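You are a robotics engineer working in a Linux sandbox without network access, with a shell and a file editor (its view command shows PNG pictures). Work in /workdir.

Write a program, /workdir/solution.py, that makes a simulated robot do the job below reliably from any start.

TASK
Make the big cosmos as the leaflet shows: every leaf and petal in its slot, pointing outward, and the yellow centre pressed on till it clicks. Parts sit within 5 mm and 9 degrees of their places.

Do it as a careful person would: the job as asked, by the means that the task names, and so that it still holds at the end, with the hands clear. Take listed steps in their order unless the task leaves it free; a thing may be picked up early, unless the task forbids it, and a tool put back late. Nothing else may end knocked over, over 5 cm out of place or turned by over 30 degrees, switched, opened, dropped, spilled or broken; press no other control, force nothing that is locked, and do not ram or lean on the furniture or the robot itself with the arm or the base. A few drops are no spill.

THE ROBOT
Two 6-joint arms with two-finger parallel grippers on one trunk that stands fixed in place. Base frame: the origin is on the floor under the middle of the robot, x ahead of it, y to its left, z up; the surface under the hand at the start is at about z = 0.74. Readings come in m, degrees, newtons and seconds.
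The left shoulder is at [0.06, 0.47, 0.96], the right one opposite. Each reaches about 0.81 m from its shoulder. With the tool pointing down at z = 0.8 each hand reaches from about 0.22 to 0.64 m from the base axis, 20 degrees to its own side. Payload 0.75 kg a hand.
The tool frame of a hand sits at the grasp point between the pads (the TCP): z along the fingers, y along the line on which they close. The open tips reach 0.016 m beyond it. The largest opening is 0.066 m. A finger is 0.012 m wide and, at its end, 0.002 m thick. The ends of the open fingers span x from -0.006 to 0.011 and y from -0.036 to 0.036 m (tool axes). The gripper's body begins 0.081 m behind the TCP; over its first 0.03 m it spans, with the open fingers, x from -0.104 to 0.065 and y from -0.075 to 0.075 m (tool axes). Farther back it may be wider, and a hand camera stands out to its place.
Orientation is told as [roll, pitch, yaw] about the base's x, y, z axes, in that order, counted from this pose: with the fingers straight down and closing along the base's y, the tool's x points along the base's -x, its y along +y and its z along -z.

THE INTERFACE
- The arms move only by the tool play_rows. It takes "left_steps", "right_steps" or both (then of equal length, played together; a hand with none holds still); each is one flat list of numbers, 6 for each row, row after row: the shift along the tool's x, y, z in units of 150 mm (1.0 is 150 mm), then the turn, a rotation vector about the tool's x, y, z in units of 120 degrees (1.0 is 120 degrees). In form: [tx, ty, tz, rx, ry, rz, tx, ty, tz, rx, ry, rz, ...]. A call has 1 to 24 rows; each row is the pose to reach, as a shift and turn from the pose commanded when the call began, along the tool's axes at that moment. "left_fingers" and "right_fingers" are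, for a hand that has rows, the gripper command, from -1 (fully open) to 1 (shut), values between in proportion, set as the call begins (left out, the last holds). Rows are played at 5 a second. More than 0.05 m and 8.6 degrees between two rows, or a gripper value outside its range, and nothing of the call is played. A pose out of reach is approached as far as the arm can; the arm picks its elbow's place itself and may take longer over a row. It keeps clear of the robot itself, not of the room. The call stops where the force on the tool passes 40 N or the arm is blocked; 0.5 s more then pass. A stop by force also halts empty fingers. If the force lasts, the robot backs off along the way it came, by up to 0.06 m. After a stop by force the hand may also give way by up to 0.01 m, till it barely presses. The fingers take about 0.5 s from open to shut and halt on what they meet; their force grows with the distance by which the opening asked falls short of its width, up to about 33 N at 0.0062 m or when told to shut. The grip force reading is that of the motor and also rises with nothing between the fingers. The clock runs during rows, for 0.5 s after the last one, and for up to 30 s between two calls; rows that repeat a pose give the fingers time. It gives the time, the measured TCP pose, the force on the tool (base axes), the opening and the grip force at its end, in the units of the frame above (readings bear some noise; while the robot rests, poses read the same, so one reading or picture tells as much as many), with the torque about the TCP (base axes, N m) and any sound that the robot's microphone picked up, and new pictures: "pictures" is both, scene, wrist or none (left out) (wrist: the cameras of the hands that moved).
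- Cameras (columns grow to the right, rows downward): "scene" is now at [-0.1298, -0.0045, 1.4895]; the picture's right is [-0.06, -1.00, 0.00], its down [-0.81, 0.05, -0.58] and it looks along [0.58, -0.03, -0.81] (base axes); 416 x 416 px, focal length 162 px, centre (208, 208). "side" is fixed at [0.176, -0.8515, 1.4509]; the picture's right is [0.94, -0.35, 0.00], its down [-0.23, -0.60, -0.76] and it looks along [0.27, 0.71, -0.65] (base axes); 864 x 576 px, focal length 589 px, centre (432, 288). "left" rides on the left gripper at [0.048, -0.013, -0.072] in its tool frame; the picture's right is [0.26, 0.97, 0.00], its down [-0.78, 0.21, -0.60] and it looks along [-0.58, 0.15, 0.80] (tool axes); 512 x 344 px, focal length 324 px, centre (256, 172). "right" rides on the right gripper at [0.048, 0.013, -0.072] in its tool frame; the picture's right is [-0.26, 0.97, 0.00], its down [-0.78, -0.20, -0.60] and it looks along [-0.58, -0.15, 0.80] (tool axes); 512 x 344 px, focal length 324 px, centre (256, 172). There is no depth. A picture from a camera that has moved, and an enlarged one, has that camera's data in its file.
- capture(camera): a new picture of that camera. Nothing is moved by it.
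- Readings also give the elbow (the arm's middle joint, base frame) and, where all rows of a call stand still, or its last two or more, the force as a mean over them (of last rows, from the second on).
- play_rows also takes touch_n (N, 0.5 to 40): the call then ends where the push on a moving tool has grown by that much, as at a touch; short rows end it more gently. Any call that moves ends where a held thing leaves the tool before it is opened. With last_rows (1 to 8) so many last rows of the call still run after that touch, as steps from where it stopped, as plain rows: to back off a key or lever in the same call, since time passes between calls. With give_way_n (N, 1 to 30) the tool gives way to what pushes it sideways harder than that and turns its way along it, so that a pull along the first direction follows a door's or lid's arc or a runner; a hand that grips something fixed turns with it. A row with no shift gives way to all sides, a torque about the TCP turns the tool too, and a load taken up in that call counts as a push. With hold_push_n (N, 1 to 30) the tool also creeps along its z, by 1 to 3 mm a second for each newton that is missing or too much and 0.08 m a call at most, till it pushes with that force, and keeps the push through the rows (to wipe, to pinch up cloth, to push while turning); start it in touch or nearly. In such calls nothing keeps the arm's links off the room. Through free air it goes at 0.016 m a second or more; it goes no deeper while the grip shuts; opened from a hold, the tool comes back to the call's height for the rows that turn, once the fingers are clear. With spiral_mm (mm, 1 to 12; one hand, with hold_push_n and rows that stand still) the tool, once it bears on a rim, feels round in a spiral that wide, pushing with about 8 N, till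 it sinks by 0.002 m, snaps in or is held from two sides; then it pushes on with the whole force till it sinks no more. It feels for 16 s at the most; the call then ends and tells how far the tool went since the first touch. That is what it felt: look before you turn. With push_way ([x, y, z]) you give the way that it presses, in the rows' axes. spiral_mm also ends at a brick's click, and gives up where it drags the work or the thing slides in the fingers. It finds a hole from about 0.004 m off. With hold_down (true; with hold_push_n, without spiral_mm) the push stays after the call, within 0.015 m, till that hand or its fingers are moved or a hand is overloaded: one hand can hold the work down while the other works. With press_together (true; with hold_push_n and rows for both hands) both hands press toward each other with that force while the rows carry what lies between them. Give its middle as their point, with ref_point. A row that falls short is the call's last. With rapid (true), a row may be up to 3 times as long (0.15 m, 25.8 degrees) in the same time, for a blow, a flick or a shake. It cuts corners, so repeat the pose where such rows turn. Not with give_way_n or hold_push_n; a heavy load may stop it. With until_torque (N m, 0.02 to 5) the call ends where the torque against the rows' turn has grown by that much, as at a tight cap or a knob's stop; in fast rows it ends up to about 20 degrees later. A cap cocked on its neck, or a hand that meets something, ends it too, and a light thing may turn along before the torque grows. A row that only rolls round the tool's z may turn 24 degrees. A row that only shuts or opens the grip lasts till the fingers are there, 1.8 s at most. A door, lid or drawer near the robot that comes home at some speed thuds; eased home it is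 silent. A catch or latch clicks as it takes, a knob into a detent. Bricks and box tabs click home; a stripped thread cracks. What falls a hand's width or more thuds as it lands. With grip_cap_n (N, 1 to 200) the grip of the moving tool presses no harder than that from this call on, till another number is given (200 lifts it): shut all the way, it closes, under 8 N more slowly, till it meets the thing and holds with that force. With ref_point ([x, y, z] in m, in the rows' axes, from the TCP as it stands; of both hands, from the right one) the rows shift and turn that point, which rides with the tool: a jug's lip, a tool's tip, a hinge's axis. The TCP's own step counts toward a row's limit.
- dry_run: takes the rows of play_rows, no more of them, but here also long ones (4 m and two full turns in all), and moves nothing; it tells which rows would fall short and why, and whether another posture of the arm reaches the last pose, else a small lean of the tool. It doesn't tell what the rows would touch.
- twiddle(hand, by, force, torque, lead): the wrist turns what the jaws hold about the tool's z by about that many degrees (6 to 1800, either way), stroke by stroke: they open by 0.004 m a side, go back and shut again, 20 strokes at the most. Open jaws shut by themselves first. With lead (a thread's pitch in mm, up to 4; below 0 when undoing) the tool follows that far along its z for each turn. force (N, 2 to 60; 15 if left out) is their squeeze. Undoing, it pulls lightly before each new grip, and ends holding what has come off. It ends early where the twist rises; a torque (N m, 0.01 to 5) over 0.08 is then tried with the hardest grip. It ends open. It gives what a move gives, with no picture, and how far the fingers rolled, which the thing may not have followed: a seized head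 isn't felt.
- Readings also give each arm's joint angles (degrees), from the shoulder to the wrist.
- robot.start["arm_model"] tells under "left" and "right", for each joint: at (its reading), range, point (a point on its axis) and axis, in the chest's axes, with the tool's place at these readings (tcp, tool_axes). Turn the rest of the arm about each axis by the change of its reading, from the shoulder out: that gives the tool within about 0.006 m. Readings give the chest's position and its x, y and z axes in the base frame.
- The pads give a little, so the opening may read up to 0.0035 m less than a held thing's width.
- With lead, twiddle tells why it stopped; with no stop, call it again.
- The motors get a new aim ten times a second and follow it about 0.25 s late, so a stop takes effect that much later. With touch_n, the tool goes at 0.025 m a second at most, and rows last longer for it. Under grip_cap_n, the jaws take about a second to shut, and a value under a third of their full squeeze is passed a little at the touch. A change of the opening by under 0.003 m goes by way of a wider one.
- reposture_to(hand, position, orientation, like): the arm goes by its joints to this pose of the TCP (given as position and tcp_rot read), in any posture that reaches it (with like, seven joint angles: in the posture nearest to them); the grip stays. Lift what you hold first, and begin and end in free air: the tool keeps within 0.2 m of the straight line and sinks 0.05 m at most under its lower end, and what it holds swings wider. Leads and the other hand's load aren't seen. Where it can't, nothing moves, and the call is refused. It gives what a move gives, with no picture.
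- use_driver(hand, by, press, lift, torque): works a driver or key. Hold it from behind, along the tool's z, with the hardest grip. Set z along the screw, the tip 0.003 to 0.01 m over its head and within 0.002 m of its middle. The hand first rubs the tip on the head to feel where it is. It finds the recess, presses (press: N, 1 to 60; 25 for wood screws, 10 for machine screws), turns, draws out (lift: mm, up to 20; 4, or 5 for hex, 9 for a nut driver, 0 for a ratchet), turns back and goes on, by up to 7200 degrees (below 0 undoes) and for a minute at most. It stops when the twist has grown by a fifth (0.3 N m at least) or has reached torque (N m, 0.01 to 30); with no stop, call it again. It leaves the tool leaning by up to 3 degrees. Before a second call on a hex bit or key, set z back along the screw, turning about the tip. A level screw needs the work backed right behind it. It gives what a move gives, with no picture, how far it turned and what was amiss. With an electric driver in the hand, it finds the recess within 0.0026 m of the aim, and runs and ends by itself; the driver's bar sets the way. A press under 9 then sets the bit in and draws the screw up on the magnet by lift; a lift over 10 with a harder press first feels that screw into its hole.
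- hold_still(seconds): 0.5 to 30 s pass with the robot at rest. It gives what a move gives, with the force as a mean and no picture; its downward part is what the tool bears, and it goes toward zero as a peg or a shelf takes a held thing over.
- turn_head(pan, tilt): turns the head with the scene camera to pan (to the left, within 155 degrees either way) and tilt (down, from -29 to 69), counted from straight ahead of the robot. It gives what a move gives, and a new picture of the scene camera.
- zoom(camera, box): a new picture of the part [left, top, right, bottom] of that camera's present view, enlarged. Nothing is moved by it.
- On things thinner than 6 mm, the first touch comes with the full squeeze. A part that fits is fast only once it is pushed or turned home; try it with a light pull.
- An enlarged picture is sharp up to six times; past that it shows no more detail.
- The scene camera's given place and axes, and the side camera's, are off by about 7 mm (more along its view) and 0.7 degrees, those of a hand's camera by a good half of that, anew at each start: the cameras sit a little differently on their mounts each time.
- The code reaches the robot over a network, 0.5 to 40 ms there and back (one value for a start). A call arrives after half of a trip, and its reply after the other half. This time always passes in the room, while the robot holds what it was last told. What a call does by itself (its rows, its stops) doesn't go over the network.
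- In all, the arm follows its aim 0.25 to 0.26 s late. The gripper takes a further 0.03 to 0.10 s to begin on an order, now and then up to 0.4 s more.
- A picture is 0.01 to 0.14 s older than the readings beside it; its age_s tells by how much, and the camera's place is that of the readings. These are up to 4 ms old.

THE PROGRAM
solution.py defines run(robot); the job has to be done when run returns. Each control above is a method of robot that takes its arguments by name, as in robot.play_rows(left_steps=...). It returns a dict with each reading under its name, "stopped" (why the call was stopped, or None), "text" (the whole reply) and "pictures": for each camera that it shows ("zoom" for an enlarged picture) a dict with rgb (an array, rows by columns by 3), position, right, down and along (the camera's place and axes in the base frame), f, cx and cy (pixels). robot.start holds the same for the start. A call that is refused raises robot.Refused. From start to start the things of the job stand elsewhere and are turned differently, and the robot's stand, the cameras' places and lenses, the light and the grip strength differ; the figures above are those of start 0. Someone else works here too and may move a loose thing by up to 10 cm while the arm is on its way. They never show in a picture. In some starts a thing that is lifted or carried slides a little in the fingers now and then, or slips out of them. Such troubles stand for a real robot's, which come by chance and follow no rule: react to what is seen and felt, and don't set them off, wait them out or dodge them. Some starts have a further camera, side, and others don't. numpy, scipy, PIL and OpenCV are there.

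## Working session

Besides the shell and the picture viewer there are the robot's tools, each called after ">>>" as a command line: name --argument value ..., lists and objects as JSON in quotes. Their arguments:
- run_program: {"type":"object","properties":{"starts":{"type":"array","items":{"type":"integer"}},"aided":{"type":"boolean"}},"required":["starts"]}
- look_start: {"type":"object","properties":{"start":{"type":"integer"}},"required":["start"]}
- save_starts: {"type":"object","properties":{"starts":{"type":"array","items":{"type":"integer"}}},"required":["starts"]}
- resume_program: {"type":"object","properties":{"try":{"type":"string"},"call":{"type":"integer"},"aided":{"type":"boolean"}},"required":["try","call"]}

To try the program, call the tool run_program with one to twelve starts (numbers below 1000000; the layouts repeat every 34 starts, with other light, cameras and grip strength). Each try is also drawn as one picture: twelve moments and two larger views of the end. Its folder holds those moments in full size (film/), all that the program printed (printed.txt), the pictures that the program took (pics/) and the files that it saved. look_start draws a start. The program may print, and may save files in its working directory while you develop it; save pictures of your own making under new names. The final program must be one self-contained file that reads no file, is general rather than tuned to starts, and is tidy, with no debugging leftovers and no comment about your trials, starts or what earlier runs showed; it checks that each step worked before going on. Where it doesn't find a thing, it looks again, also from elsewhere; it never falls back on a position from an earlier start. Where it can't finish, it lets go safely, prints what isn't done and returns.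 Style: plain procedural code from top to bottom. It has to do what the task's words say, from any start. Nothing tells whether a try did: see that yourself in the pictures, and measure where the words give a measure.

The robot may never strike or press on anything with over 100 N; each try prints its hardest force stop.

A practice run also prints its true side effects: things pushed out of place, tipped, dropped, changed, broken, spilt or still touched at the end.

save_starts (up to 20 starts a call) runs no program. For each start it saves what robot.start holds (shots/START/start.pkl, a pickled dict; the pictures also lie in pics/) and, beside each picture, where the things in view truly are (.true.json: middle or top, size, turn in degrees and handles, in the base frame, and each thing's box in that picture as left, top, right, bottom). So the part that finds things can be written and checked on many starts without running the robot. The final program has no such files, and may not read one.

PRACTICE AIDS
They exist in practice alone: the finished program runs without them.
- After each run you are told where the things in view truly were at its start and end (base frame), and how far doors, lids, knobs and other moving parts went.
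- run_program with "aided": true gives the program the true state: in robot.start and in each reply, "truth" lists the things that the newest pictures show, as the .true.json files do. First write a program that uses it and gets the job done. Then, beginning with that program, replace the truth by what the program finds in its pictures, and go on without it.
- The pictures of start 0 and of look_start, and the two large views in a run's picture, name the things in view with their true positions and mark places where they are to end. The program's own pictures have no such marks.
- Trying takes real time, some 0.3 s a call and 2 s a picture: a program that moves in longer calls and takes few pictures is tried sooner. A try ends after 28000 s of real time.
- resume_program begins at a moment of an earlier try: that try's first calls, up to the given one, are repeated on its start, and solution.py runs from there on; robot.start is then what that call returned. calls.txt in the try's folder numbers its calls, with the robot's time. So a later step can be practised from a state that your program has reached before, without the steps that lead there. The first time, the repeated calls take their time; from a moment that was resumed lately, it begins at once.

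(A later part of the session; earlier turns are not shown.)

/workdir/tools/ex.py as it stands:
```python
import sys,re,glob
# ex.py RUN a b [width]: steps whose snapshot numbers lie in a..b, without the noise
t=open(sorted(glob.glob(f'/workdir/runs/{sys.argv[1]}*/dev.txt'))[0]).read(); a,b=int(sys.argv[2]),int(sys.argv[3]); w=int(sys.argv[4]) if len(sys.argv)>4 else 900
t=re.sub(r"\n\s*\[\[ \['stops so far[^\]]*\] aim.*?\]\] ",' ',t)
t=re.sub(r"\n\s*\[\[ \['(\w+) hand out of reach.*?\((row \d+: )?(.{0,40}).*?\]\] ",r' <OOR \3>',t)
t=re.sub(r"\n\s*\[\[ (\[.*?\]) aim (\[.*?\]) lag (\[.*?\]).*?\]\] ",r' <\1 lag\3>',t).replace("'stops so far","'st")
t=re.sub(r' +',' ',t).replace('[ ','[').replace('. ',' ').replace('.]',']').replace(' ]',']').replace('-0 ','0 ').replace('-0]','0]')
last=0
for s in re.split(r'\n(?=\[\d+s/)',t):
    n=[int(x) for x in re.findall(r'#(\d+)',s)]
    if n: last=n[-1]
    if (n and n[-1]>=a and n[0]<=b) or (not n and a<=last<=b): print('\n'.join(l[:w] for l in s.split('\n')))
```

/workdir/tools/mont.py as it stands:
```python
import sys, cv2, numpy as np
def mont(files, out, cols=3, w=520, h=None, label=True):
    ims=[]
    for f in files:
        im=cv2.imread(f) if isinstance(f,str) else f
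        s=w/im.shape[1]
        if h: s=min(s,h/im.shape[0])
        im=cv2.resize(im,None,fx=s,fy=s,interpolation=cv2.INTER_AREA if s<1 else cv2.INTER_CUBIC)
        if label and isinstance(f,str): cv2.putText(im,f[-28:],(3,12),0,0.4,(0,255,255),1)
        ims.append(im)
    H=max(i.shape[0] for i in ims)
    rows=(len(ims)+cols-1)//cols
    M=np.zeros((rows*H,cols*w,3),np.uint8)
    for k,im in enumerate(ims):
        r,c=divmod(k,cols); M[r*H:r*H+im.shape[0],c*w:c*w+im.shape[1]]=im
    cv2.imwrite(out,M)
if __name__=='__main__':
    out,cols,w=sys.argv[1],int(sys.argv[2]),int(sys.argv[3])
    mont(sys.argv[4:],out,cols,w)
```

```bash
cd /workdir; cat src/g_act.py src/h_run.py
```

```text
# ---------------------------------------------------------------- looking with a hand's camera

OPEN, EMPTY = 0.066, 0.001
GAIN = 0.5


def use(job, arm):
    """Get the other arm out of this one's way."""
    for other in job.arms:
        if other is not arm:
            park(other)


def height_near(job, point):
    """How high the hand must pass within its own length of the point."""
    return ground_of(job, job.stand).fine[(norm(CELLS - point[:2]) < 0.2) & (CELLS[..., 0] > BEAM_X)].max() + 0.03


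def see_part(job, arm, view, part):
    """Find a part anew near where it is thought to be. Gives its pose as this arm reckons."""
    def rating(found):
        step = gap(part.pose @ pivot, found[0] @ pivot)
        return found[1] - 5 * norm(step[:2]) - 0.1 * min(norm(step[3:]), 0.5)

    kind, pivot, view = part.kind, shift(*MIDDLE[part.kind]), Record(**{**vars(view), "T": nudged(view.T, -arm.offset)})
    T, fit = polish(lambda poses: part_score(view, kind, poses @ inv(pivot)), part.pose @ pivot,
                    spread_of((7, 7, 2), 0 if kind == "centre" else 3), 9, 250)
    T, met = fit_part([view], kind, T @ inv(pivot), spread_of(2, 3), (2.5, 1.5, 0.8))
    found = [(T, 0.7 * fit + 0.3 * met), *find_parts(view, kind, 2, place_of(part), 0.04)]
    found = [(T, score) for T, score in found if score > 0.45]
    if not found:
        job.ghosts += [part] * int(part.score < 0.6 or failures(job, part).min() > 0.5)
        raise Trouble(f"the {kind} part is not where it was seen")
    T = max(found, key=rating)[0]
    return nudged(nudged(part.pose, (T - part.pose)[:3, 3]) if kind == "centre" else T, arm.offset)


def follow_part(arm, earlier, kind, T, mm, degrees):
    """The pose of a part that is near the pose T. An earlier view from elsewhere helps to tell its tilt."""
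    def score(poses):
        return part_score(view, kind, poses @ inv(pivot)) + 0.5 * part_score(earlier, kind, poses @ inv(pivot))

    view, pivot = look(arm), shift(*MIDDLE[kind])
    turns = (0,) if kind == "centre" else (0.5, 2, 3) if mm > 4 else (0.5,)
    starts = [T] + [polish(score, T @ pivot, spread_of(mm, k * degrees), 10, 250)[0] @ inv(pivot) for k in turns]
    fits = [fit_part([view], kind, start, spread_of(mm, degrees), (4, 3, 2, 1.2, 0.8, 0.6), T[2, 2] < 0.985)
            for start in starts]
    T, met = max(fits, key=lambda fit: fit[1] + 0.5 * score(fit[0][None] @ pivot)[0])
    if met < 0.45:
        raise Trouble(f"the {kind} part was lost from sight")
    return T


def see_held(arm, views, loosely=False, with_tab=True):
    """Mend the pose of the held part from these views. Gives the share of its edges that were met."""
    def score(steps):
        return part_score(views[0], kind, pad @ steps @ inv(pad) @ T)

    def fit(step, freedom, reaches=(4, 3, 2, 1.2, 0.8, 0.5, 0.4)):
        found, met = fit_part(views, kind, pad @ step @ inv(pad) @ T, freedom * play_room, reaches, with_tab)
        return found, met, met - min(0.01 * norm(gap(T @ HEAD, found @ HEAD) / spread_of(1, 2)), 0.15)

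    kind, tool = arm.kind, views[0].tool
    T, pad = tool @ arm.held, tool @ shift(*PAD) @ shift(0, 0, -0.005)
    play_room = spread_of(1, 2) if kind in ("leaf", "centre") else spread_of((1, 0.3, 1), (0.6, 2, 0.6))
    swung = turn("y", np.arange(-40, 41, 4) * DEG * (kind != "centre"))
    fits = [fit(swung[10], 1, (2, 1.2, 0.8, 0.5, 0.4))]
    if loosely or fits[0][1] < 0.75:
        near = [polish(score, step, 2.5 * play_room, 8, 250)[0] for step in (swung[10], swung[score(swung).argmax()])]
        fits += [fit(step, 2.5) for step in (*near, *swung[8:13:2])]
    if with_tab and max(met for _, met, _ in fits) < 0.6:
        fits += [fit(polish(score, step, spread_of(5, 12 * (kind != "centre")), 10, 400)[0], 3) for step in swung[::4]]
    T, arm.met, _ = max(fits, key=lambda fit: fit[2])
    arm.held = inv(tool) @ T
    return arm.met


def see_stand(job, arm, views, loosely=False):
    """Mend the stand's pose as this arm reckons it. Any lean that it shows tells what the wrist's joints are off."""
    tool, fresh, stand = views[0].tool, arm.stand is None, stand_for(job, arm)
    if arm.kind:
        views = [hide(view, pieces_at(arm.kind, tool @ arm.held), int(view.f / 130)) for view in views]
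    fits = [] if loosely else [fit_stand(views, stand, job.filled, spread_of(2, 0.4), (3, 2, 1.2, 0.8, 0.5))]
    if loosely or fits[0][1] < 0.42:
        fits += [fit_stand(views, start, job.filled, spread_of(5, 3 if loosely else 1), (5, 4, 3, 2, 1.2, 0.8, 0.5))
                 for start in (stand, *(track_stand(views[0], stand, job.filled, mm)[0] for mm in (4, 9)))]
    stand, met = max(fits, key=lambda fit: fit[1])
    if met < (0.42 if loosely else 0.25) or norm(gap(job.stand, stand) / spread_of(40, 14)) > 1:
        raise Trouble("the stand is not where it was seen")
    q = joints_for(arm, told(arm))
    axes = np.array([gap(tool_for(arm, q), tool_for(arm, q + step))[3:] / 1e-4 for step in 1e-4 * np.eye(6)[3:]])
    error = gap(stand, job.stand)[3:] * [0, 0, fresh * (0.5 if arm.tuned else 1)] + np.cross(stand[:3, 2], UP)
    change = np.linalg.solve(axes @ axes.T + 0.02 * np.eye(3), axes @ error)
    arm.twist = np.clip(arm.twist + np.r_[0, 0, 0, change], -7 * DEG, 7 * DEG)
    arm.stand = reading(arm) @ inv(tool) @ stand
    if not arm.tuned:
        arm.tuned, arm.offset = True, gap(job.stand, arm.stand)[:3]
    return met


def stand_for(job, arm):
    return nudged(job.stand, arm.offset) if arm.stand is None else arm.stand


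def visit_stand(job, arm, like):
    """Have a look at the stand with an empty hand."""
    travel(arm, nudged(viewing_pose(job, arm, job.stand[:3, 3], like, 0.18), arm.offset), opening=OPEN)
    see_stand(job, arm, [look(arm)], loosely=True)


# ---------------------------------------------------------------- taking and setting down

def close_in(arm, T):
    """Bring the tool the last millimetres to T, as near as it gets."""
    glide(arm, drawn_back(T, 0.005), GAIN)
    for _ in range(3):
        if (missing := glide(arm, T, GAIN)) < 1.5 * MM:
            break
    if missing > 4 * MM:
        raise Trouble(f"something is in the {arm.name} hand's way")


def squared(held, G):
    """How a part lies in the hand once the pads have centred it and turned it square for the grip G."""
    across = held[:3, :3] @ G[:3, 1]
    held = nudged(shift(*PAD), np.r_[0, 0, 0, np.cross(across, [0, 1, 0])]) @ shift(*-PAD) @ held
    return nudged(held, [0, -carry(held @ G, PAD[None])[0, 1], 0])


def lies_otherwise(job, part, T):
    """Whether a close look shows a part turned too far for the chosen grip. If so, its pose is mended."""
    if norm(gap(part.pose, T)[3:]) < 14 * DEG:
        return False
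    if part.score < SEEN_CLOSELY:
        job.failed.pop()
    part.pose, part.score = nudged(T, place_of(part) - middle_of(part.kind, T)), SEEN_CLOSELY
    return True


def take(job, pick):
    """Look at a part and pick it up, unless it turns out to lie otherwise than the grip was chosen for."""
    arm, part, kind = pick.arm, pick.part, pick.part.kind
    use(job, arm)
    if not arm.tuned and norm((job.stand[:3, 3] - arm.shoulder)[:2]) < 0.68:
        visit_stand(job, arm, reading(arm))
    job.failed.append(pick)
    view_from = viewing_pose(job, arm, place_of(part), part.pose @ pick.pose, 0.2)
    travel(arm, nudged(view_from, arm.offset), opening=OPEN)
    first = hide(look(arm), stand_pieces(nudged(job.stand, arm.offset), job.filled), 4)
    T = see_part(job, arm, first, part)
    if lies_otherwise(job, part, T):
        return
    travel(arm, drawn_back(T @ pick.pose, 0.035), height_near(job, place_of(part)))
    for _ in range(3):
        before, T = T, follow_part(arm, first, kind, T, 6, 3)
        if lies_otherwise(job, part, T):
            return
        if norm((T - before)[:3] @ pick.pose @ np.r_[PAD, 1]) < 0.007:
            break
        glide(arm, drawn_back(T @ pick.pose, 0.03), GAIN)
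    glide(arm, drawn_back(T @ pick.pose, 0.016), GAIN, opening=max(pick.opening, 0.04))
    T = follow_part(arm, first, kind, T, 3, 2)
    arm.offset += 0.5 * (np.clip(middle_of(kind, T) - place_of(part), -0.025, 0.025) - arm.offset)
    glide(arm, drawn_back(T @ pick.pose, 0.01), GAIN, opening=pick.opening)
    close_in(arm, T @ pick.pose)
    held = squared(inv(reading(arm)) @ T, GRIPS[kind].poses[pick.grip])
    if grip(arm, 0) < EMPTY:
        raise Trouble(f"the fingers missed the {kind} part")
    arm.kind, arm.held = kind, held
    job.parts = [other for other in job.parts if other is not part]
    glide(arm, raised(reading(arm), 0.045), stride=0.012)
    if see_held(arm, [look(arm)], loosely=True) < 0.4 or opening_of(arm) < EMPTY:
        raise Trouble(f"the {kind} part is not in the hand as it should be")
    job.failed.pop()


def well_held(arm):
    """Whether the part lies in the fingers so that it can go into its slot."""
    low, high = {"leaf": (0.0365, 0.0415), "centre": (0.035, 0.0395)}.get(arm.kind, (0.009, 0.0123))
    return low < opening_of(arm) < high and arm.met > 0.5 and fit_to_insert(arm.kind, inv(arm.held))


def let_go(arm, opening, distance):
    arm.kind = None
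    grip(arm, opening)
    glide(arm, drawn_back(reading(arm), distance), stride=0.02)


def set_down(job, arm):
    """Lay the held part on a free spot, and ease the fingers off it so that it doesn't keel over."""
    release, spot, risk = choose_spot(job, arm)
    T = nudged(release, arm.offset) @ inv(arm.held)
    travel(arm, raised(T, 0.025))
    glide(arm, raised(T, 0.008), GAIN)
    if opening_of(arm) < EMPTY:
        raise Trouble(f"the {arm.kind} part has left the hand")
    unsure = risk > 0.4 or arm.met < 0.5
    glide(arm, raised(T, 0 if unsure else -0.004), stride=0.004)
    relax(arm)
    job.parts.append(Record(kind=arm.kind, pose=spot, score=0.9))
    job.stale, arm.kind = job.stale or unsure, None
    grip(arm, opening_of(arm) + 0.004)
    let_go(arm, OPEN if unsure else min(opening_of(arm) + 0.016, OPEN), 0.045)


def slide_stand(job):
    """Take the stand by its boss, ease its weight and slide it to the goal."""
    goal, job.goal, job.stale = job.goal, None, True
    choice = stand_grips(job, goal)
    if choice is None:
        raise Trouble("the stand can't be slid there")
    arm, G = choice
    use(job, arm)
    visit_stand(job, arm, job.stand @ G)
    travel(arm, drawn_back(arm.stand @ G, 0.04), TABLE + STAND_H + 0.05, opening=0.028)
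    see_stand(job, arm, [look(arm)], loosely=True)
    glide(arm, drawn_back(arm.stand @ G, 0.018), GAIN)
    close_in(arm, arm.stand @ G)
    if abs(grip(arm, 0) - 2 * BOSS_R) > 0.003:
        raise Trouble("the fingers missed the stand's boss")
    path = nudged(slide_path(job, goal), gap(job.stand, arm.stand)) @ G
    for other in job.arms:
        other.stand = None
    glide(arm, raised(path[0], 0.02), stride=0.005)
    rows = [within_reach(arm, raised(T, 0.02)) for A, B in zip(path, path[1:]) for T in line(A, B, 0.01)]
    drive(arm, joints_for(arm, np.array(rows)))
    glide(arm, path[-1], stride=0.004)
    relax(arm)
    job.stand = goal
    let_go(arm, 0.028, 0.04)


# ---------------------------------------------------------------- putting a part into its slot

FIRST_LOOK = {"leaf": (LEAF_LOOK, 0, 0.125), "large": (-0.055, 0, 0.05), "small": (-0.042, 0, 0.06)}
AIM = {"leaf": (1.4 * MM, -0.3 * MM), "large": (-1.2 * MM, 0), "small": (-1.6 * MM, 0)}
NUDGES = np.array([(0, 0), (-1.2, 0), (0, 0), (1.5, 0), (0, 1.5), (0, -1.5), (-2.6, 0), (2.8, 0)]) * MM


def holding(arm, slot, x, y, z):
    """The tool pose that holds the part square to the slot, at that place from its mouth."""
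    return arm.stand @ slot @ shift(x, y, z) @ inv(arm.held)


def tab_at(arm, slot):
    return (inv(arm.stand @ slot) @ reading(arm) @ arm.held)[:3, 3]


def see_both(job, arm, loosely=False, zoom_on=None):
    """Look at the held part and the stand; closely too, if a point is given."""
    views = [look(arm)] + ([] if zoom_on is None else [look(arm, zoom_on, 0.03)])
    in_front = [carry(arm.stand, piece) for piece in (BOSS, PEG)] if arm.kind == "small" and not loosely else []
    held_views = [hide(view, in_front, int(view.f / 200)) for view in views[:1 if arm.kind == "leaf" else 2]]
    if see_held(arm, held_views) < 0.35 or opening_of(arm) < EMPTY:
        raise Trouble(f"the {arm.kind} part has left the hand")
    see_stand(job, arm, views, loosely)


def beside_peg(arm, stand, slot, side, height):
    """The tool pose that holds the centre to one side of the peg, which it would hide from above."""
    T = stand @ slot @ shift(0, 0, height) @ inv(arm.held)
    return nudged(T, (0.038 * side * T[:3, 1] + 0.3 * (height - 0.02) * T[:3, 0]) * [1, 1, 0])


def see_from_both_sides(job, arm, slot):
    """Find the peg. Errors of the two looks cancel."""
    stands = []
    for side in (1, -1):
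        glide(arm, beside_peg(arm, arm.stand, slot, side, 0.025), GAIN)
        see_both(job, arm)
        stands.append(arm.stand)
    arm.stand = nudged(stands[0], gap(*stands) / 2)


def push_in(arm, slot, nudge):
    """Lower the tab into the slot till it bears on something. Tells whether it went home."""
    held = arm.held
    sink_onto(arm, held[:3, 3], (arm.stand @ slot @ shift(*nudge))[:3, 3], 0.005)
    for depth, least in ((None, -0.009), (0.008, 0.002), (0.013, 0.006), (DEPTH + 0.006, DEPTH - 0.004)):
        if depth:
            glide(arm, holding(arm, slot, *nudge, -depth), stride=0.003)
        if arm.kind == "leaf" and depth != 0.013 or depth == DEPTH + 0.006:
            see_held(arm, [look(arm)], with_tab=False)
        swung = norm(gap(held, arm.held)[3:])
        if -tab_at(arm, slot)[2] < least or swung > (14 if depth else 4) * DEG:
            return False
    return True


def feed_in(job, arm, slot):
    """Take aim and try till the tab goes into the slot. Tells whether it did."""
    kind, mouth = arm.kind, (arm.stand @ slot)[:3, 3]
    if kind != "leaf":
        glide(arm, holding(arm, slot, 0, 0, 0.042), GAIN)
    for nudge in NUDGES + AIM[kind]:
        if kind == "leaf":
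            glide(arm, holding(arm, slot, LEAF_LOOK, 0, 0.012), GAIN)
            see_both(job, arm, zoom_on=mouth)
        glide(arm, holding(arm, slot, 0, 0, 0.018), GAIN)
        glide(arm, holding(arm, slot, 0, 0, 0.009), GAIN)
        see_both(job, arm, zoom_on=None if kind == "leaf" else mouth + [0, 0, 0.012])
        if not well_held(arm):
            break
        for _ in range(3):
            if norm(tab_at(arm, slot) - [0, 0, 0.009]) > 0.005:
                glide(arm, holding(arm, slot, 0, 0, 0.009), GAIN)
        if push_in(arm, slot, nudge):
            return True
        glide(arm, raised(reading(arm), 0.014 - tab_at(arm, slot)[2]), stride=0.008)
        if not fit_to_insert(kind, inv(arm.held)):
            break
    return False


def press_on(job, arm, slot):
    """Set the centre on its peg and press till it clicks. Tells whether it did."""
    for nudge in NUDGES:
        see_from_both_sides(job, arm, slot)
        if not well_held(arm):
            break
        for height in (0.016, 0.008):
            glide(arm, holding(arm, slot, 0, 0, height), GAIN)
        arm.heard = ""
        sink_onto(arm, arm.held[:3, 3], (arm.stand @ slot @ shift(*nudge, -0.002))[:3, 3], 0.005)
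        for depth, least in ((0.008, -0.002), (0.012, 0.002), (0.017, 0.003), (0.023, 0.004), (0.03, 0.004)):
            glide(arm, holding(arm, slot, *nudge, -depth), stride=0.003)
            if "snap" in arm.heard:
                return True
            if -tab_at(arm, slot)[2] < least:
                break
        glide(arm, raised(reading(arm), 0.023 - tab_at(arm, slot)[2]), stride=0.008)
    return False


def insert(job, arm, index, spin):
    """Put the held part into its place, let go, and see that it sits."""
    kind, slot = arm.kind, SLOTS[arm.kind][index] @ spin
    job.misses[kind][index], job.may_slide, stand = job.misses[kind][index] + 1, True, stand_for(job, arm)
    travel(arm, beside_peg(arm, stand, slot, 1, 0.05) if kind == "centre"
           else stand @ slot @ shift(*FIRST_LOOK[kind]) @ inv(arm.held))
    see_both(job, arm, loosely=True)
    if not well_held(arm) or not (press_on if kind == "centre" else feed_in)(job, arm, slot):
        glide(arm, raised(reading(arm), 0.03))
        return set_down(job, arm)
    for _ in range(3):
        relax(arm)
        width, job.filled[kind][index] = opening_of(arm), True
        let_go(arm, width + 0.009, 0.04)
        if kind == "centre" or (proud := stands_proud(job, arm, kind, index)) < 3 * MM:
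            job.dead_ends, job.stale = [], job.stale or job.filled[kind].all()
            return
        glide(arm, drawn_back(holding(arm, slot, 0, 0, proud - DEPTH), 0.02), GAIN, opening=width + 0.012)
        close_in(arm, holding(arm, slot, 0, 0, proud - DEPTH))
        grip(arm, 0)
        glide(arm, holding(arm, slot, 0, 0, -DEPTH - 0.008), stride=0.003)
    raise Trouble(f"the {kind} part does not go all the way in")


def stands_proud(job, arm, kind, index):
    """How far a part that was let go stands out of its slot."""
    grip(arm, OPEN)
    view = look(arm)
    see_stand(job, arm, [view])
    seat = view.tool @ inv(reading(arm)) @ arm.stand @ SEATS[kind][index]
    starts = seat @ shift(0, 0, np.array([0, 4, 8, 11]) * MM) @ turn("y", np.array([3, 4, 6, 10]) * DEG)
    fits = [fit_part([view], kind, start, spread_of((1, 1, 2), (2, 3, 2)), (2.5, 2, 1.2, 0.8, 0.6), False)
            for start in starts]
    T, met = max(fits, key=lambda fit: fit[1] - 5 * norm((fit[0] - seat)[:3, 3]))
    error = gap(np.eye(4), inv(seat) @ T)
    if met < 0.35 or norm(error[:2]) > 0.006:
        job.filled[kind][index] = False
        raise Trouble(f"the {kind} part is not in its slot")
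    return error[2]


# ---------------------------------------------------------------- the job

MOST_STEPS, MOST_TROUBLES = 200, 25


def survey(job):
    for arm in job.arms:
        park(arm)
    before = job.stand
    take_stock(job, scene_view(job))
    job.stale = False
    if before is None or norm(gap(before, job.stand) * [1, 1, 1, 0.1, 0.1, 0.1]) > 0.025:
        job.goal, job.may_slide = None, True
        for arm in job.arms:
            arm.stand = None


def search(job, kind):
    """Look for a missing part again: from the head, then with the hands round the stand."""
    survey(job)
    for x, y in ((0.1, 0), (0, 0.1), (0, -0.1), (-0.08, 0)):
        if any(part.kind == kind for part in job.parts):
            return
        point = job.stand[:3, 3] + [x, y, -STAND_H]
        arm = job.arms[int(point[1] < 0)]
        use(job, arm)
        travel(arm, viewing_pose(job, arm, point, reading(arm), 0.28), opening=OPEN)
        view = hide(look(arm), stand_pieces(nudged(job.stand, arm.offset), job.filled), 8)
        found = [Record(kind=kind, pose=nudged(T, -arm.offset), score=score)
                 for T, score in find_parts(view, kind, 2) if score > 0.55]
        job.parts += best_parts(job, kind, found)
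    job.ghosts = []


def recover(job):
    """After any trouble: forget what is not truly held, get the hands clear, and look at everything anew."""
    job.shaken, job.stale = False, True
    for arm in job.arms:
        if opening_of(arm) < EMPTY:
            arm.kind = None
        if not arm.parked:
            if not arm.kind:
                grip(arm, min(opening_of(arm) + 0.015, OPEN))
            play(arm, line(arm.aim, drawn_back(arm.aim, 0.035), 0.02))


def step(job):
    kind, arm = phase_of(job), next((arm for arm in job.arms if arm.kind), None)
    if arm:
        use(job, arm)
        seat = choose_seat(job, arm) if arm.kind == kind and job.goal is None and well_held(arm) else None
        return insert(job, arm, *seat) if seat else set_down(job, arm)
    if job.goal is None and not any(part.kind == kind for part in job.parts):
        search(job, kind)
    pick = next_pick(job)
    return take(job, pick) if pick else slide_stand(job)


def finish(job):
    """Leave the hands empty and clear, and tell what isn't done."""
    for arm in job.arms:
        for action in (lambda: recover(job) if job.shaken else None, lambda: set_down(job, arm) if arm.kind else None,
                       lambda: park(arm)):
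            try:
                action()
            except (Trouble, job.robot.Refused) as trouble:
                print(trouble)
    for kind, filled in job.filled.items():
        if not filled.all():
            print(f"not done: {(~filled).sum()} of {len(filled)} {kind} parts are not in place")


def run(robot):
    job = Record(robot=robot, arms=[make_arm(robot, name) for name in ("left", "right")], boxes=None, cells=None,
                 tilt=50, stand=None, goal=None, may_slide=True, parts=[], ghosts=[], failed=[], dead_ends=[],
                 stale=True, shaken=False,
                 filled={kind: np.zeros(len(slots), bool) for kind, slots in SLOTS.items()},
                 misses={kind: np.zeros(len(slots)) for kind, slots in SLOTS.items()})
    work(job)


def work(job):
    troubles = 0
    for _ in range(MOST_STEPS):
        try:
            if job.shaken:
                recover(job)
            if job.stale:
                survey(job)
            if phase_of(job) is None:
                break
            step(job)
        except (Trouble, job.robot.Refused) as trouble:
            print(trouble)
            job.shaken, troubles = True, troubles + 1
            if troubles > MOST_TROUBLES:
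                break
    finish(job)
```

```bash
cd /workdir; cat dev/trace.py; cat dev/dbg.py; cat dev/lim.py; cat dev/resume.py | cut -c1-200 | head -40; cat tools/res.py; cat dev/off.py
```

```text
# ---- development tracing (not part of the final program)
import traceback
_T0 = time.time(); _OUT = open("dev.txt", "w"); _JOB = []; _LAST = []
def say(*a, end="\n"): print(*a, file=_OUT, end=end, flush=True)
def _simt(): return max(a.reply["time_s"] for a in _JOB[0].arms) if _JOB else 0
def snap(tag, view, sets):
    LOG.append(dict(tag=tag, jpg=cv2.imencode(".jpg", np.clip(view.rgb[..., ::-1], 0, 255).astype("u1"), [1, 88])[1],
                    px=[project(view, P).astype("f2") for P in sets], T=view.T, f=view.f, centre=view.centre, tool=view.tool,
                    raw=getattr(view, "name", None), clear=np.packbits(view.clear > .5)))
    LOG[-1]["clear"] = None
    return f"#{len(LOG) - 1}"
def _wrap(name, after=None, before=None):
    f = globals()[name]
    def g(*a, **k):
        c = before(*a, **k) if before else None
        r = f(*a, **k)
        if after: after(r, c, *a, **k)
        return r
    globals()[name] = g
_MET = {}; _FITS = []
_wrap("look", lambda r, c, *a: _LAST.append(r) or _LAST.__delitem__(slice(0, -2)))
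_wrap("fit_part", lambda r, c, *a, **k: _MET.update(part=r[1], P=r[0], kind=a[1]) or _FITS.append(r) or _FITS.__delitem__(slice(0, -4)))
_SFITS = []
_wrap("fit_stand", lambda r, c, *a, **k: _SFITS.append(r) or _MET.update(stand=max(f[1] for f in _SFITS), S=max(_SFITS, key=lambda f: f[1])[0]))
_wrap("track_stand", lambda r, c, *a, **k: _MET.update(track=r[1]))
_wrap("find_parts", lambda r, c, *a, **k: _MET.update(found=[round(s, 2) for _, s in r]))
def _head(text):
    say(f"\n[{time.time() - _T0:.0f}s/{_simt():.0f}] {text}", end=" ")
def _stock(r, c, job, view):
    _JOB[:] = [job]
    _head("SURVEY " + snap("survey", view, [carry(job.stand, stand_edges(job.filled, (inv(job.stand) @ view.T)[:3, 3])[0])] + [outline(view, p.kind, p.pose) for p in job.parts]))
    say("stand", (job.stand[:2, 3] / MM).round(), round(heading(job.stand) / DEG), " ".join(f"{p.kind[:2]}{p.score:.2f}" for p in job.parts), end="")
    for k in RIMS:
        if job.filled[k].any(): say(" in:", k[:2], (share(view, k, job.stand @ SEATS[k][job.filled[k]], INSIDE[k]) * 9.9).astype(int), end="")
    LOG[-1]["job"] = pickle.dumps({k: v for k, v in vars(job).items() if k not in ("robot", "arms", "failed", "fixed")})
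_wrap("take_stock", _stock)
def _g(G): return f"{np.degrees(np.arctan2(-G[0, 2], -G[2, 2])):.0f}{'f' if G[1, 1] < 0 else ''}{(G @ shift(*PAD))[:3, 3] / MM}"
_wrap("take", before=lambda job, p: _head(f"TAKE {p.arm.name} {p.part.kind} {(p.part.pose[:2, 3] / MM).round()} up{(p.part.pose[2, :3] * 100).astype(int)} grip{p.grip} {_g(GRIPS[p.part.kind].poses[p.grip])} askew{norm(gap(p.pose, GRIPS[p.part.kind].poses[p.grip])[3:]) / DEG:.0f} cost{p.cost:.2f} w{norm(wrist_of(p.arm, p.part.pose @ p.pose)):.3f}"))
_wrap("see_part", lambda r, c, job, arm, view, part: say("see", snap("see", _LAST[-1], [outline(_LAST[-1], part.kind, r)]), _MET["found"], show(gap(nudged(part.pose, arm.offset) @ HEAD, r @ HEAD)).round(), end=" "))
_wrap("follow_part", lambda r, c, arm, first, kind, T, *a: say("fol", snap("follow", _LAST[-1], [outline(_LAST[-1], kind, r)]), round(_MET["part"], 2), show(gap(T @ HEAD, r @ HEAD)).round(), end=" "))
_wrap("close_in", lambda r, c, arm, T: say("at", show(gap(reading(arm), T))[:3], end=" "))
_wrap("grip", lambda r, c, arm, o: o == 0 and say(f"shut{r / MM:.1f}", end=" "))
_wrap("see_held", lambda r, c, arm, views, loosely=False, with_tab=True: say("held", snap("held", views[0], [outline(views[0], arm.kind, views[0].tool @ arm.held)]), round(r, 2), _g(inv(arm.held)) if loosely else "", "d", show(gap(c, arm.held))[[0, 1, 2, 4]], LOG[-1].update(prior=c, held=arm.held, kind=arm.kind, opening=opening_of(arm), tint=arm.tint) or "", end=" "), lambda arm, *a, **k: arm.held)
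def _stand(r, c, job, arm, views, loosely=False):
    for v in views: n = snap("stand", v, [carry(_MET["S"], stand_edges(job.filled, (inv(_MET["S"]) @ v.T)[:3, 3])[0])] + ([outline(v, arm.kind, v.tool @ arm.held)] if arm.kind else []))
    say("stand", n, round(r, 2), show(gap(c, arm.stand))[[0, 1, 2, 5]], f"tw{arm.twist[3:] / DEG}" if loosely else "", end=" ")
_wrap("see_stand", _stand, lambda job, arm, *a, **k: _SFITS.clear() or stand_for(job, arm))
_wrap("choose_spot", lambda r, c, job, arm: say(f"risk{r[2]:.1f}", end=" "))
_wrap("unflip", before=lambda arm: say("UNFLIP", arm.reply[arm.name + "_joint angles"], end=" "))
_wrap("set_down", lambda r, c, job, arm: say((job.parts[-1].pose[:3, 3] / MM).round(), round(heading(job.parts[-1].pose) / DEG), end=""), lambda job, arm: _head("SET DOWN"))
_wrap("slide_stand", before=lambda job: _head(f"SLIDE to {(job.goal[:2, 3] / MM).round()} {heading(job.goal) / DEG:.0f}"))
_wrap("insert", before=lambda job, arm, i, spin: _head(f"INSERT {arm.kind} {i} w{norm(wrist_of(arm, job.stand @ SEATS[arm.kind][i] @ spin @ inv(arm.held))):.3f}"))
def _push(arm, slot, n): _MET["slot"] = slot; say("\n    PUSH from", tab_at(arm, slot) / MM, _truth(arm, slot), end=" ")
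def _truth(arm, slot, kind=None):
    if "truth" not in arm.reply: return ""
    tr = arm.robot.capture(camera="scene")["truth"]; S = [true_pose(t) for t in tr if t["name"] == "flower stand"]
    P = [inv(S[0] @ slot) @ true_pose(t) for t in tr if S and KIND.get(t["name"]) == (kind or arm.kind)]
    return "T" + str(show(gap(np.eye(4), min(P, key=lambda T: norm(T[:3, 3]))))) if P else ""
_wrap("push_in", lambda r, c, arm, slot, n: say("=>", r, tab_at(arm, slot) / MM, _truth(arm, slot), end=" "), _push)
_wrap("sink_onto", lambda r, c, arm, *a: say("sunk", tab_at(arm, _MET["slot"]) / MM, f"{(arm.reply['time_s'] - c) / .7 - 1.3:.0f}x", end=" "), lambda arm, *a: arm.reply["time_s"])
_wrap("stands_proud", lambda r, c, job, arm, kind, i: say("SEAT", snap("seat", _LAST[-1], [outline(_LAST[-1], kind, _FITS[0][0])] + [outline(_LAST[-1], kind, max(_FITS, key=lambda t: t[1])[0])]), [round(f[1], 2) for f in _FITS], f"proud {r / MM:.1f}", _truth(arm, SEATS[kind][i], kind), end=""))
_wrap("press_on", lambda r, c, job, arm, slot: say("PRESS =>", r, tab_at(arm, slot) / MM, end=" "), lambda job, arm, slot: _MET.update(slot=slot))
_wrap("search", before=lambda job, kind: _head("SEARCH " + kind))
def _played(r, c, arm, aims, *a, **k):
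    t = [l for l in arm.reply["text"].split("\n") if not l.startswith(("time_s", "left_", "right_", "chest", "head")) and "allow a turn" not in l]
    qa, qr = joints_for(arm, aims[-1]), joints_for(arm, told(arm))
    if t or abs(qa - qr - SAG).max() > 3 * DEG: say("\n      [[", t, "aim", qa / DEG, "lag", (qa - qr) / DEG, "sag", arm.sag / DEG, "]]", end=" ")
_wrap("play", _played)
def _trouble(self, *a):
    Exception.__init__(self, *a)
    say("\n  !!", *a, _MET.get("found"), {k: round(v, 2) for k, v in _MET.items() if k in ("part", "stand", "track")}, snap("trouble", _LAST[-1], []) if _LAST else "", end="")
Trouble.__init__ = _trouble
_run = run
_step = step
LIMIT = dict(steps=999, secs=4000)
RESUME = {}
class _Counted:
    n = 0
    def __init__(self, robot): self.r = robot
    def __getattr__(self, name):
        f = getattr(self.r, name)
        if name in ("start", "Refused"): return f
        def g(**k):
            _Counted.n += 1
            return f(**k)
        return g
_STATES = {}
def _dump(job):
    import copy
    j = copy.copy(job); j.robot = None; j.fixed = None; j.arms = [copy.copy(a) for a in job.arms]
    j.cells = job.cells.astype("u1")
    j.failed = [Record(**{**vars(p), "arm": j.arms[int(p.arm.side < 0)]}) for p in job.failed]
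    for a in j.arms: a.robot = None; a.reply = {k: v for k, v in a.reply.items() if k not in ("pictures", "arm_model")}
    import zlib
    _STATES[_Counted.n] = zlib.compress(pickle.dumps(j))
def step(job):
    LIMIT["steps"] -= 1
    if LIMIT["steps"] < 0 or time.time() - _T0 > LIMIT["secs"] or phase_of(job) == LIMIT.get("phase"): raise SystemError("limit")
    _dump(job); say(f"  @{_Counted.n}", end="")
    _step(job)
def run(robot):
    robot = _Counted(robot)
    try:
        if RESUME:
            import zlib, base64
            key = min(RESUME, key=lambda k: abs(k[0] - robot.start["time_s"]) + 100 * norm(np.array(k[1]) - robot.start["left_position"]))
            _Counted.n = key[2]
            job = pickle.loads(zlib.decompress(base64.b64decode(RESUME[key]))); job.robot = robot; job.cells = job.cells.astype(int); job.fixed = heights_of(job.cells)
            for a in job.arms: a.robot = robot
            _JOB[:] = [job]; _head(f"RESUMED {key[2]}")
            work(job)
        else: _run(robot)
    except SystemError: pass
    except BaseException: say(traceback.format_exc()); raise
    finally: _head("END"); save(); pickle.dump(_STATES, open("states.pkl", "wb"))


import pickle, time
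np.set_printoptions(precision=1, suppress=True, linewidth=170)
LOG = []
KIND = {"large petal": "large", "small petal": "small", "crepe leaf": "leaf"}
def show(step): return np.r_[step[:3] / MM, step[3:] / DEG].round(1)
def true_pose(t):
    if t["name"] == "flower stand": return shift(t["centre"][0], t["centre"][1], TABLE + STAND_H) @ turn("z", t["yaw"] * DEG)
    return shift(*t["centre"]) @ turn("z", t["yaw"] * DEG) @ turn("y", t["tilt"] * DEG) @ shift(-(t["size"][0] / 2 - HALF_X), 0, -t["size"][2] / 2)
def save(name="log.pkl"): pickle.dump(LOG, open(name, "wb"))
def paint(view, sets, k=1.5):
    im = cv2.resize(np.clip(view.rgb[..., ::-1], 0, 255).astype("u1"), None, fx=k, fy=k, interpolation=cv2.INTER_CUBIC)
    for P, c in zip(sets, [(255, 0, 0), (0, 255, 255), (0, 0, 255), (0, 255, 0), (255, 255, 0)] * 19):
        for u in np.clip(project(view, P) * k, -9999, 9999): cv2.circle(im, (int(u[0]), int(u[1])), 1, c, -1)
    return im
def outline(view, kind, T): return carry(T, part_edges(kind, (inv(T) @ view.T)[:3, 3])[0])
LIMIT.update(secs=2600)
import sys,glob,pickle,zlib,base64
# res.py RUN:CALL ... : writes dev/resume.py
out={}
for a in sys.argv[1:]:
    run,call=a.split(':'); S=pickle.load(open(sorted(glob.glob(f'/workdir/runs/{run}*/states.pkl'))[0],'rb')); b=S[int(call)]
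    j=pickle.loads(zlib.decompress(b)); r=max((x.reply for x in j.arms),key=lambda r:r['time_s'])
    out[(float(r['time_s']),tuple(map(float,r['left_position'])),int(call))]=base64.b64encode(b).decode()
open('/workdir/dev/resume.py','w').write('RESUME.update('+repr(out)+')\n')
import glob,sys,json
sys.path.insert(0,'/workdir/tools')
from mont import mont
for f in sorted(glob.glob('/workdir/src/*.py'))+['/workdir/dev/dbg.py']: exec(compile(open(f).read(),f,'exec'))
def load(path): return pickle.load(open(path,'rb'))
MOS=(0,1,2,5,6,7,9,11,13,15,16,18)
def mosaic(s):
    p=load(f'/workdir/runs/013_start{s}/log.pkl')[0]['picture']
    class R:
        k=0
        def zoom(self,**kw): self.k+=1; return {'pictures':{'zoom':{**p,'rgb':p['rgb'][:,416*self.k-416:416*self.k]}}}
    return scene_view(Record(robot=R(),boxes=[0]*4))
def truth(s):
    t=json.load(open(f'/workdir/shots/{s}/pics/000_scene.true.json')); return t['things'] if isinstance(t,dict) else t
def fake_job():
    arms=[Record(name=n,side=s,shoulder=np.array([.06,.47*s,.96]),kind=None,offset=np.zeros(3)) for n,s in (('left',1),('right',-1))]
    return Record(arms=arms,filled={k:np.zeros(len(v),bool) for k,v in SLOTS.items()},stand=None,parts=[],ghosts=[],cells=None,tumbled=False,goal=None)
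def map_image(job,k=2):
    H=piled(job.fixed,[carry(job.stand,BASE)]+stand_pieces(job.stand,job.filled)+[q for p in job.parts for q in pieces_at(p.kind,p.pose)])
    im=cv2.applyColorMap(np.clip(((H-TABLE)/.16)**.6*255,0,255).astype('u1'),cv2.COLORMAP_TURBO); im[job.cells==VOID]=0
    return cv2.resize(im[::-1,::-1],None,fx=k,fy=k,interpolation=cv2.INTER_NEAREST)[25*k:-25*k,50*k:-50*k].copy()
def log_of(run): return pickle.load(open(sorted(glob.glob(f'/workdir/runs/{run}*/log.pkl'))[0],'rb'))
def rebuilt(L,i,opening=None):
    e=L[i]; rgb=cv2.imdecode(e['jpg'],1)[...,::-1]
    tint=e.get('tint')
    if tint is None:
        mount=inv(e['tool'])@e['T']; same=[h['tint'] for h in L if 'tint' in h and h['tool'] is not None and norm((inv(h['tool'])@h['T']-mount)[:3,3])<1e-4]
        tint=same[0] if same else tint_of(rgb)
    T=e['T']; v=make_view(dict(rgb=rgb,right=T[:3,0],down=T[:3,1],along=T[:3,2],position=T[:3,3],f=e['f'],cx=e['centre'][0],cy=e['centre'][1]),tint)
    v.rgb=rgb.astype('f4'); v.tool=e['tool']
    if v.tool is None: return v
    o=opening or e.get('opening',.066)
    return hide(v,[carry(v.tool,(FINGER+[0,o/2,0])*[1,s,1]) for s in (1,-1)],int(v.f/130))
def pose_from(e,kind,k=0):
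    rim=RIMS[kind]; P=segments([(a,b,3) for half in (rim,rim*[1,-1,1]) for a,b in zip(half,half[1:])])[0]
    u=e['px'][k].astype('f8')[-len(P):]; K=np.array([[e['f'],0,e['centre'][0]],[0,e['f'],e['centre'][1]],[0,0,1.]])
    ok,r,t=cv2.solvePnP(P,u,K,None,flags=cv2.SOLVEPNP_SQPNP); r,t=cv2.solvePnPRefineLM(P,u,K,None,r,t)
    T=np.eye(4); T[:3,:3]=cv2.Rodrigues(r)[0]; T[:3,3]=t[:,0]; return e['T']@T
def job_at(run,i):
    job=Record(**pickle.loads(log_of(run)[i]['job'])); job.arms=fake_job().arms; job.failed=[]; job.fixed=heights_of(job.cells); return jobcat: dev/resume.py: No such file or directory
```

```bash
cd /workdir; cat tools/brief.py; for s in 1 10 8 9; do echo "== $s"; python tools/brief.py 026_start$s | cut -c1-1500; done
```

```text
import sys,glob,re
# brief.py run : one short line per try, plus troubles
for d in sorted(glob.glob(f'/workdir/runs/{sys.argv[1]}*')):
    try: t=open(d+'/dev.txt').read()
    except: print(d,'no log'); continue
    steps=re.split(r'\n(?=\[\d+s/)',t); o=[]
    for s in steps:
        m=re.match(r'\[(\d+)s/(\d+)\] (\w+) ?(\S*) ?(\S*)',s)
        if not m: continue
        k=m[3]; last=m
        c={'SURVEY':'V','SET':'d','SLIDE':'S','END':'.'}.get(k) or (m[4][0]+m[5][:2] if k=='TAKE' else 'I'+'x'*s.count('=> False') if k=='INSERT' else k)
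        if k=='TAKE' and 'shut' not in s: c+='?'
        o.append(c+''.join('\n   !'+x[:70]+' '+y+'\n  ' for x,y in re.findall(r'!! ([^\[{]*).*?(#\d+)',s))+('~' if '[[ ["' in s or "[[ ['" in s else ''))
    print(d.split('/')[-1],f'{last[1]}s/{last[2]}',' '.join(o))
    if 'Traceback' in t: print(t[t.index('Traceback'):][-900:])
== 1
026_start1 1780s/1152 V lsm d lsm d S V rle I lle d lle Ix V lla I lla I lla I lla I lla I lla I lla I rsm d S V lla d lla Ix V lsm I lsm I rsm I rsm I S V rsm I V rce I~ V .
026_start10 2333s/1501 V S V rle I rle d lle? lle?
   !something is in the left hand's way  #30
   V lle d lle I V lla d lla d V rla d S V rla I lla Ixxx lla I lla I lla I S V lla I lla Ixx S V lla? lla? lla Ix V rsm d S V rsm I rsm I d V rsm Ix d rsm I rsm Ix rsm I rsm I V rce I~ V .
== 10
026_start10 2333s/1501 V S V rle I rle d lle? lle?
   !something is in the left hand's way  #30
   V lle d lle I V lla d lla d V rla d S V rla I lla Ixxx lla I lla I lla I S V lla I lla Ixx S V lla? lla? lla Ix V rsm d S V rsm I rsm I d V rsm Ix d rsm I rsm Ix rsm I rsm I V rce I~ V .
== 8
026_start8 2382s/1257 V S V rle d rle I rle d S V rle I V lla d lla d lla d lsm d
   !the left arm was stopped: stopped in row 3 (left hand): the held thing #69
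   V S V lla I lla I lla I lla I lla I lla I lla I lla? lla I V S V rsm I rsm Ix rsm Ixx rsm?
   !something is in the right hand's way  #225
   V rsm d rsm I S V lsm d
   !there is no room to set the part down  #252
   V d
   !there is no room to set the part down  #254
   V d
   !there is no room to set the part down  #256
   V d
   !there is no room to set the part down  #258
   V d
   !there is no room to set the part down  #260
   V d
   !there is no room to set the part down  #262
   V d
   !there is no room to set the part down  #264
   V d
   !there is no room to set the part down  #266
   V d
   !there is no room to set the part down  #268
   V d
   !there is no room to set the part down  #270
   V d
   !there is no room to set the part down  #272
   V d
   !there is no room to set the part down  #274
   V d
   !there is no room to set the part down  #276
   V d
   !there is no room to set the part down  #278
   V d
   !there is no room to set the part down  #280
   V d
   !there is no room to set the part down  #282
   V d
   !there is no room to set the part down  #284
   V d
   !there is no room to set the part down  #286
   V d
   !there is no room to set the part down  #288
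   V d
   !there is no room to set the part down  #290
   V d
   !there is no room to set the part down  #292
   V d
   !there is no room to set the part down  #294
   V d
   !there is no room to set the part down  #296
   V d
   !there is no room to set the part down  #298
   d
   !there is no room to set the part down  #299
   .
== 9
026_start9 2677s/1759 V rle d V rle I S V rle d rle Ixx V lla d lla d lla d lla?
   !something is in the left hand's way  #80
   V lla
   !the fingers missed the large part  #85
   V lla d S V rce d lla Ix lla I lla I lla I lla I lla I lla I S V lla d lla I V S V rsm I rsm I rsm Ixx rsm d rsm I rsm d V lsm?
   !the small part is not where it was seen  #275
   V lsm?
   !the small part is not where it was seen  #277
   V S V S V S V S V S V S V .
```

```bash
cd /workdir; python tools/ex.py 026_start8 195 240 260 | head -50
```

```text
[1436s/969] INSERT small 2 w0.498 held #193 0.79 d [0.4 0.2 -1.1 1] stand #194 0.75 [4.8 -0.1 5.6 -0.4] tw[-4.2 2.3 -2.3] held #195 0.78 d [0.7 0.2 -1.3 1.1] stand #197 0.65 [1.7 -0.7 0.4 0.1] 
 PUSH from [-1.5 3.2 9.3] T[1.4 2.4 7.4 0 1 -1] sunk [-0.9 0.9 1.1] 5x => False [2.9 -1.6 0.7] T[4.2 -2 0.3 0 3 -1] held #198 0.77 d [0.3 -0.2 -0.1 3.4] stand #200 0.62 [0.1 -0.3 0.2 0] 
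 PUSH from [0 -0.3 9.2] T[1.5 -0.8 7.8 0 4 0] sunk [-3 -0.4 0] 5x held #201 0.52 d [0.9 0.1 0 -0.9] => True [-3.3 -1.8 -13.6] T[0.2 -0.4 -14 0 0 0] stand #202 0.67 [1.3 -0.5 0.5 0] SEAT #203 [0.83, 0.66, 0.34, 0.38] proud 0.5 T[-0.7 -0.2 -0.2 0 4 0] @711
[1491s/1000] TAKE right small [446 -504] up[-71 0 70] grip8 -34[-1.5 0 20] askew12 cost0.41 w0.329 see #204 [1.0] [-8 -6 1 -1 0 -1] fol #205 0.94 [2 0 -3 1 0 0] fol #206 0.93 [1 -1 -1 0 0 0] at [-0.3 -0.8 -0.2] shut11.2 held #207 0.98 -34[-0.8 -0.1 18.1] d [-0
[1511s/1019] INSERT small 3 w0.574 <[] lag[-0.1 -3.1 5.3 -0.3 -2.6 -1.8]>held #208 0.8 d [0.2 0 -0.1 0] stand #209 0.67 [3 5.1 16.3 0.8] tw[-4.3 5.4 -0.4] held #210 0.9 d [-0.5 -0.1 0.7 -0.2] stand #212 0.55 [-6.2 -2 -15.3 -0.5] 
 PUSH from [-0.4 2.9 9.8] T[-1 2.6 10.9 0 2 0] sunk [-2.1 0.2 -1] 4x => False [-2.5 -1.4 -0.9] T[-2.7 -0.6 -0.1 0 2 0] held #213 0.84 d [0.1 0.1 -0.2 0] stand #215 0.56 [0.3 0.2 -0.6 -0.1] 
 PUSH from [0 1.2 11.9] T[0 0.8 10.9 0 2 0] sunk [-2.8 0.5 -0.5] 6x => False [-3.2 -0.4 -0.1] T[-2.7 0.3 -0.6 0 1 0] held #216 0.89 d [0.2 0.2 -0.4 0.1] stand #218 0.6 [0.2 0.1 0.4 0] 
 PUSH from [-0.6 1.4 10.4] T[-0.4 0.3 10.4 0 1 0] sunk [-1.9 -0.6 -0.3] 2x held #219 0.72 d [-0.1 0.2 0.2 -0.2] => True [-0.4 -0.2 -14.1] T[-0.4 0.3 -13.6 0 1 0] stand #220 0.63 [-0.3 -1.4 0.6 0] SEAT #221 [0.78, 0.76, 0.26, 0.24] proud 0.2 T[-0.5 -0.1 -0.2 0 
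[1608s/1060] TAKE right small [419 -289] up[-51 -1 85] grip11 -48f[-0.2 0 19.5] askew0 cost1.57 w0.394 see #222 [0.95, 0.4] [5 9 8 0 1 0] fol #223 0.96 [0 -2 -6 -1 1 0] fol #224 0.97 [1 0 0 0 -1 0] 
 !! something is in the right hand's way [0.95, 0.4] {'stand': 0.63, 'part': 0.97, 'track': 0.66} #225
[1656s/1096] SURVEY #226 stand [412 -71] -82 sm0.95 sm0.93 ce0.81 in: la [4 4 2 4 6 5 5 5] in: sm [8 9 9] in: le [5 7] @791
[1662s/1096] TAKE right small [419 -289] up[-50 0 86] grip12 -62[1.2 0 19] askew0 cost1.84 w0.407 see #227 [1.0, 0.35] [-6 3 0 -1 0 -1] fol #228 0.94 [12 -2 3 1 -1 1] fol #229 0.27 [2 0 1 0 0 0] fol #230 0.96 [0 0 0 0 0 0] at [0.4 0 -0.1] shut11.1 held #231 0.
[1696s/1128] SET DOWN risk0.0 [375 -450 742] 90 @814
[1722s/1143] TAKE right small [375 -450] up[-52 0 85] grip4 -14[-2.4 0 20] askew0 cost0.15 w0.330 see #232 [1.01] [-15 6 -2 -1 2 -1] fol #233 0.92 [2 2 -2 1 -1 0] fol #234 0.88 [0 0 0 0 0 0] at [-0.2 -1.1 -0.3] shut10.9 held #235 0.97 -14[-0.5 -0.3 18.9] d [0.
[1746s/1161] INSERT small 0 w0.551 held #236 0.76 d [0.3 0.2 -0.6 0.6] stand #237 0.76 [-4.6 0.3 -10 -0.6] tw[-4.6 1.5 -1.7] held #238 0.89 d [0.1 0.1 -0.2 0.3] stand #240 0.7 [-0.7 0.4 -0.7 0] 
 PUSH from [-0.1 0.5 10.9] T[0.9 -0.4 9.4 0 1 0] sunk [-1.5 -0.1 -2.2] 4x held #241 0.84 d [-0.5 0.3 0.1 0.4] => True [-1 0.1 -13.4] T[-0.4 -0.9 -13.6 0 1 0] stand #242 0.69 [0 -0.2 -0.3 0] SEAT #243 [0.9, 0.9, 0.23, 0.22] proud 0.9 T[-0.5 -0.4 -0.2 0 4 0] @84
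```

```bash
cd /workdir; python tools/ex.py 026_start8 244 254 400 | head -30; cat dev/t_plan.py | head -30; cat tools/sl.py
```

```text
[1802s/1184] SLIDE to [463 -16] -11 stand #244 0.79 [5.8 1.3 10.9 -0.2] tw[-4.6 1.6 -1.4] stand #245 0.76 [-6.4 -3.8 -10.9 -0.1] tw[-4.3 1.3 -1.4] at [-0.7 -0.3 -0.9] shut15.3 
[1866s/1221] SURVEY #246 stand [457 -20] -9 sm0.94 ce0.81 in: la [6 6 5 8 8 6 5 5] in: sm [8 9 9 9] in: le [2 9] @869
[1868s/1221] TAKE left small [425 291] up[55 -1 -82] grip26 145[-1.5 0 13] askew0 cost4.19 w0.409 see #247 [0.95, 0.42] [-6 -2 -3 0 1 2] fol #248 0.76 [1 4 -7 -2 2 2] fol #249 0.58 [0 0 0 0 0 0] fol #250 0.49 [1 0 1 1 -1 -1] at [-0.4 -0.1 -0.7] shut11.6 held #251 0.77 145[-3.4 0 14.2] d [0.7 0.3 -2.7 0.4] @883
[1902s/1249] SET DOWN 
 !! there is no room to set the part down [0.95, 0.42] {'stand': 0.93, 'part': 0.75, 'track': 1.57} #252
[1924s/1257] SURVEY #253 stand [457 -20] -9 ce0.81 in: la [6 6 5 8 8 6 5 5] in: sm [8 9 9 9] in: le [2 9] @889
[1924s/1257] SET DOWN 
 !! there is no room to set the part down [0.62] {'stand': 0.93, 'part': 0.32, 'track': 1.57} #254
exec(open('/workdir/dev/off.py').read())
import zlib,re,time
def states(run):
    d=sorted(glob.glob(f'/workdir/runs/{run}*'))[0]; S=load(d+'/states.pkl')
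    for k in S:
        j=pickle.loads(zlib.decompress(S[k])); j.cells=j.cells.astype(int); j.fixed=heights_of(j.cells); j.may_slide=True; j.tilt=50; yield k,j
def g(G): return f"{np.degrees(np.arctan2(-G[0, 2], -G[2, 2])):.0f}{'f' if G[1, 1] < 0 else ''}"
if __name__=='__main__':
  for run in sys.argv[1:]:
    n=0
    for k,j in states(run):
        if any(a.kind for a in j.arms): continue
        n+=1
        if n%3!=1: continue
        j.goal=None; j.failed=[]; t0=time.time()
        try:
            p=next_pick(j); s=f'{p.arm.name} {p.part.kind} grip {p.grip} {g(p.pose)} cost {p.cost:.2f}' if p else 'slide'
        except Trouble as e: s=str(e)
        print(run,k,phase_of(j),int((~j.filled[phase_of(j)]).sum()),(j.stand[:2,3]/MM).round(),round(heading(j.stand)/DEG),'->',None if j.goal is None else ((j.goal[:2,3]/MM).round(),round(heading(j.goal)/DEG)),s,f'{time.time()-t0:.1f}s',flush=True)
import sys,pickle,cv2,numpy as np,glob
sys.path.insert(0,'/workdir/tools')
from mont import mont
# usage: sl.py run selection(tags, numbers or a:b) cols width [x]
L=pickle.load(open(sorted(glob.glob(f'/workdir/runs/{sys.argv[1]}*/log.pkl'))[0],'rb')); sel=sys.argv[2].split(','); ims=[]
for i,e in enumerate(L):
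    if any((':' in s and int(s.split(':')[0])<=i<int(s.split(':')[1])) or s==e['tag'] or s==str(i) for s in sel):
        im=cv2.imdecode(e['jpg'],1); k=int(sys.argv[4])/im.shape[1]; im=cv2.resize(im,None,fx=k,fy=k,interpolation=cv2.INTER_CUBIC)
        if len(sys.argv)<6:
            for P,c in zip(e['px'],[(255,0,0),(0,255,255),(0,0,255),(0,255,0),(255,255,0)]*9):
                for u in np.clip(np.nan_to_num(P.astype('f4'))*k,-9999,9999): cv2.circle(im,(int(u[0]),int(u[1])),1,c,-1)
        cv2.putText(im,f"{i} {e['tag']}",(4,18),0,.6,(0,255,255),2); ims.append(im)
mont(ims,'/workdir/tmp/a.png',int(sys.argv[3]),int(sys.argv[4]))
```

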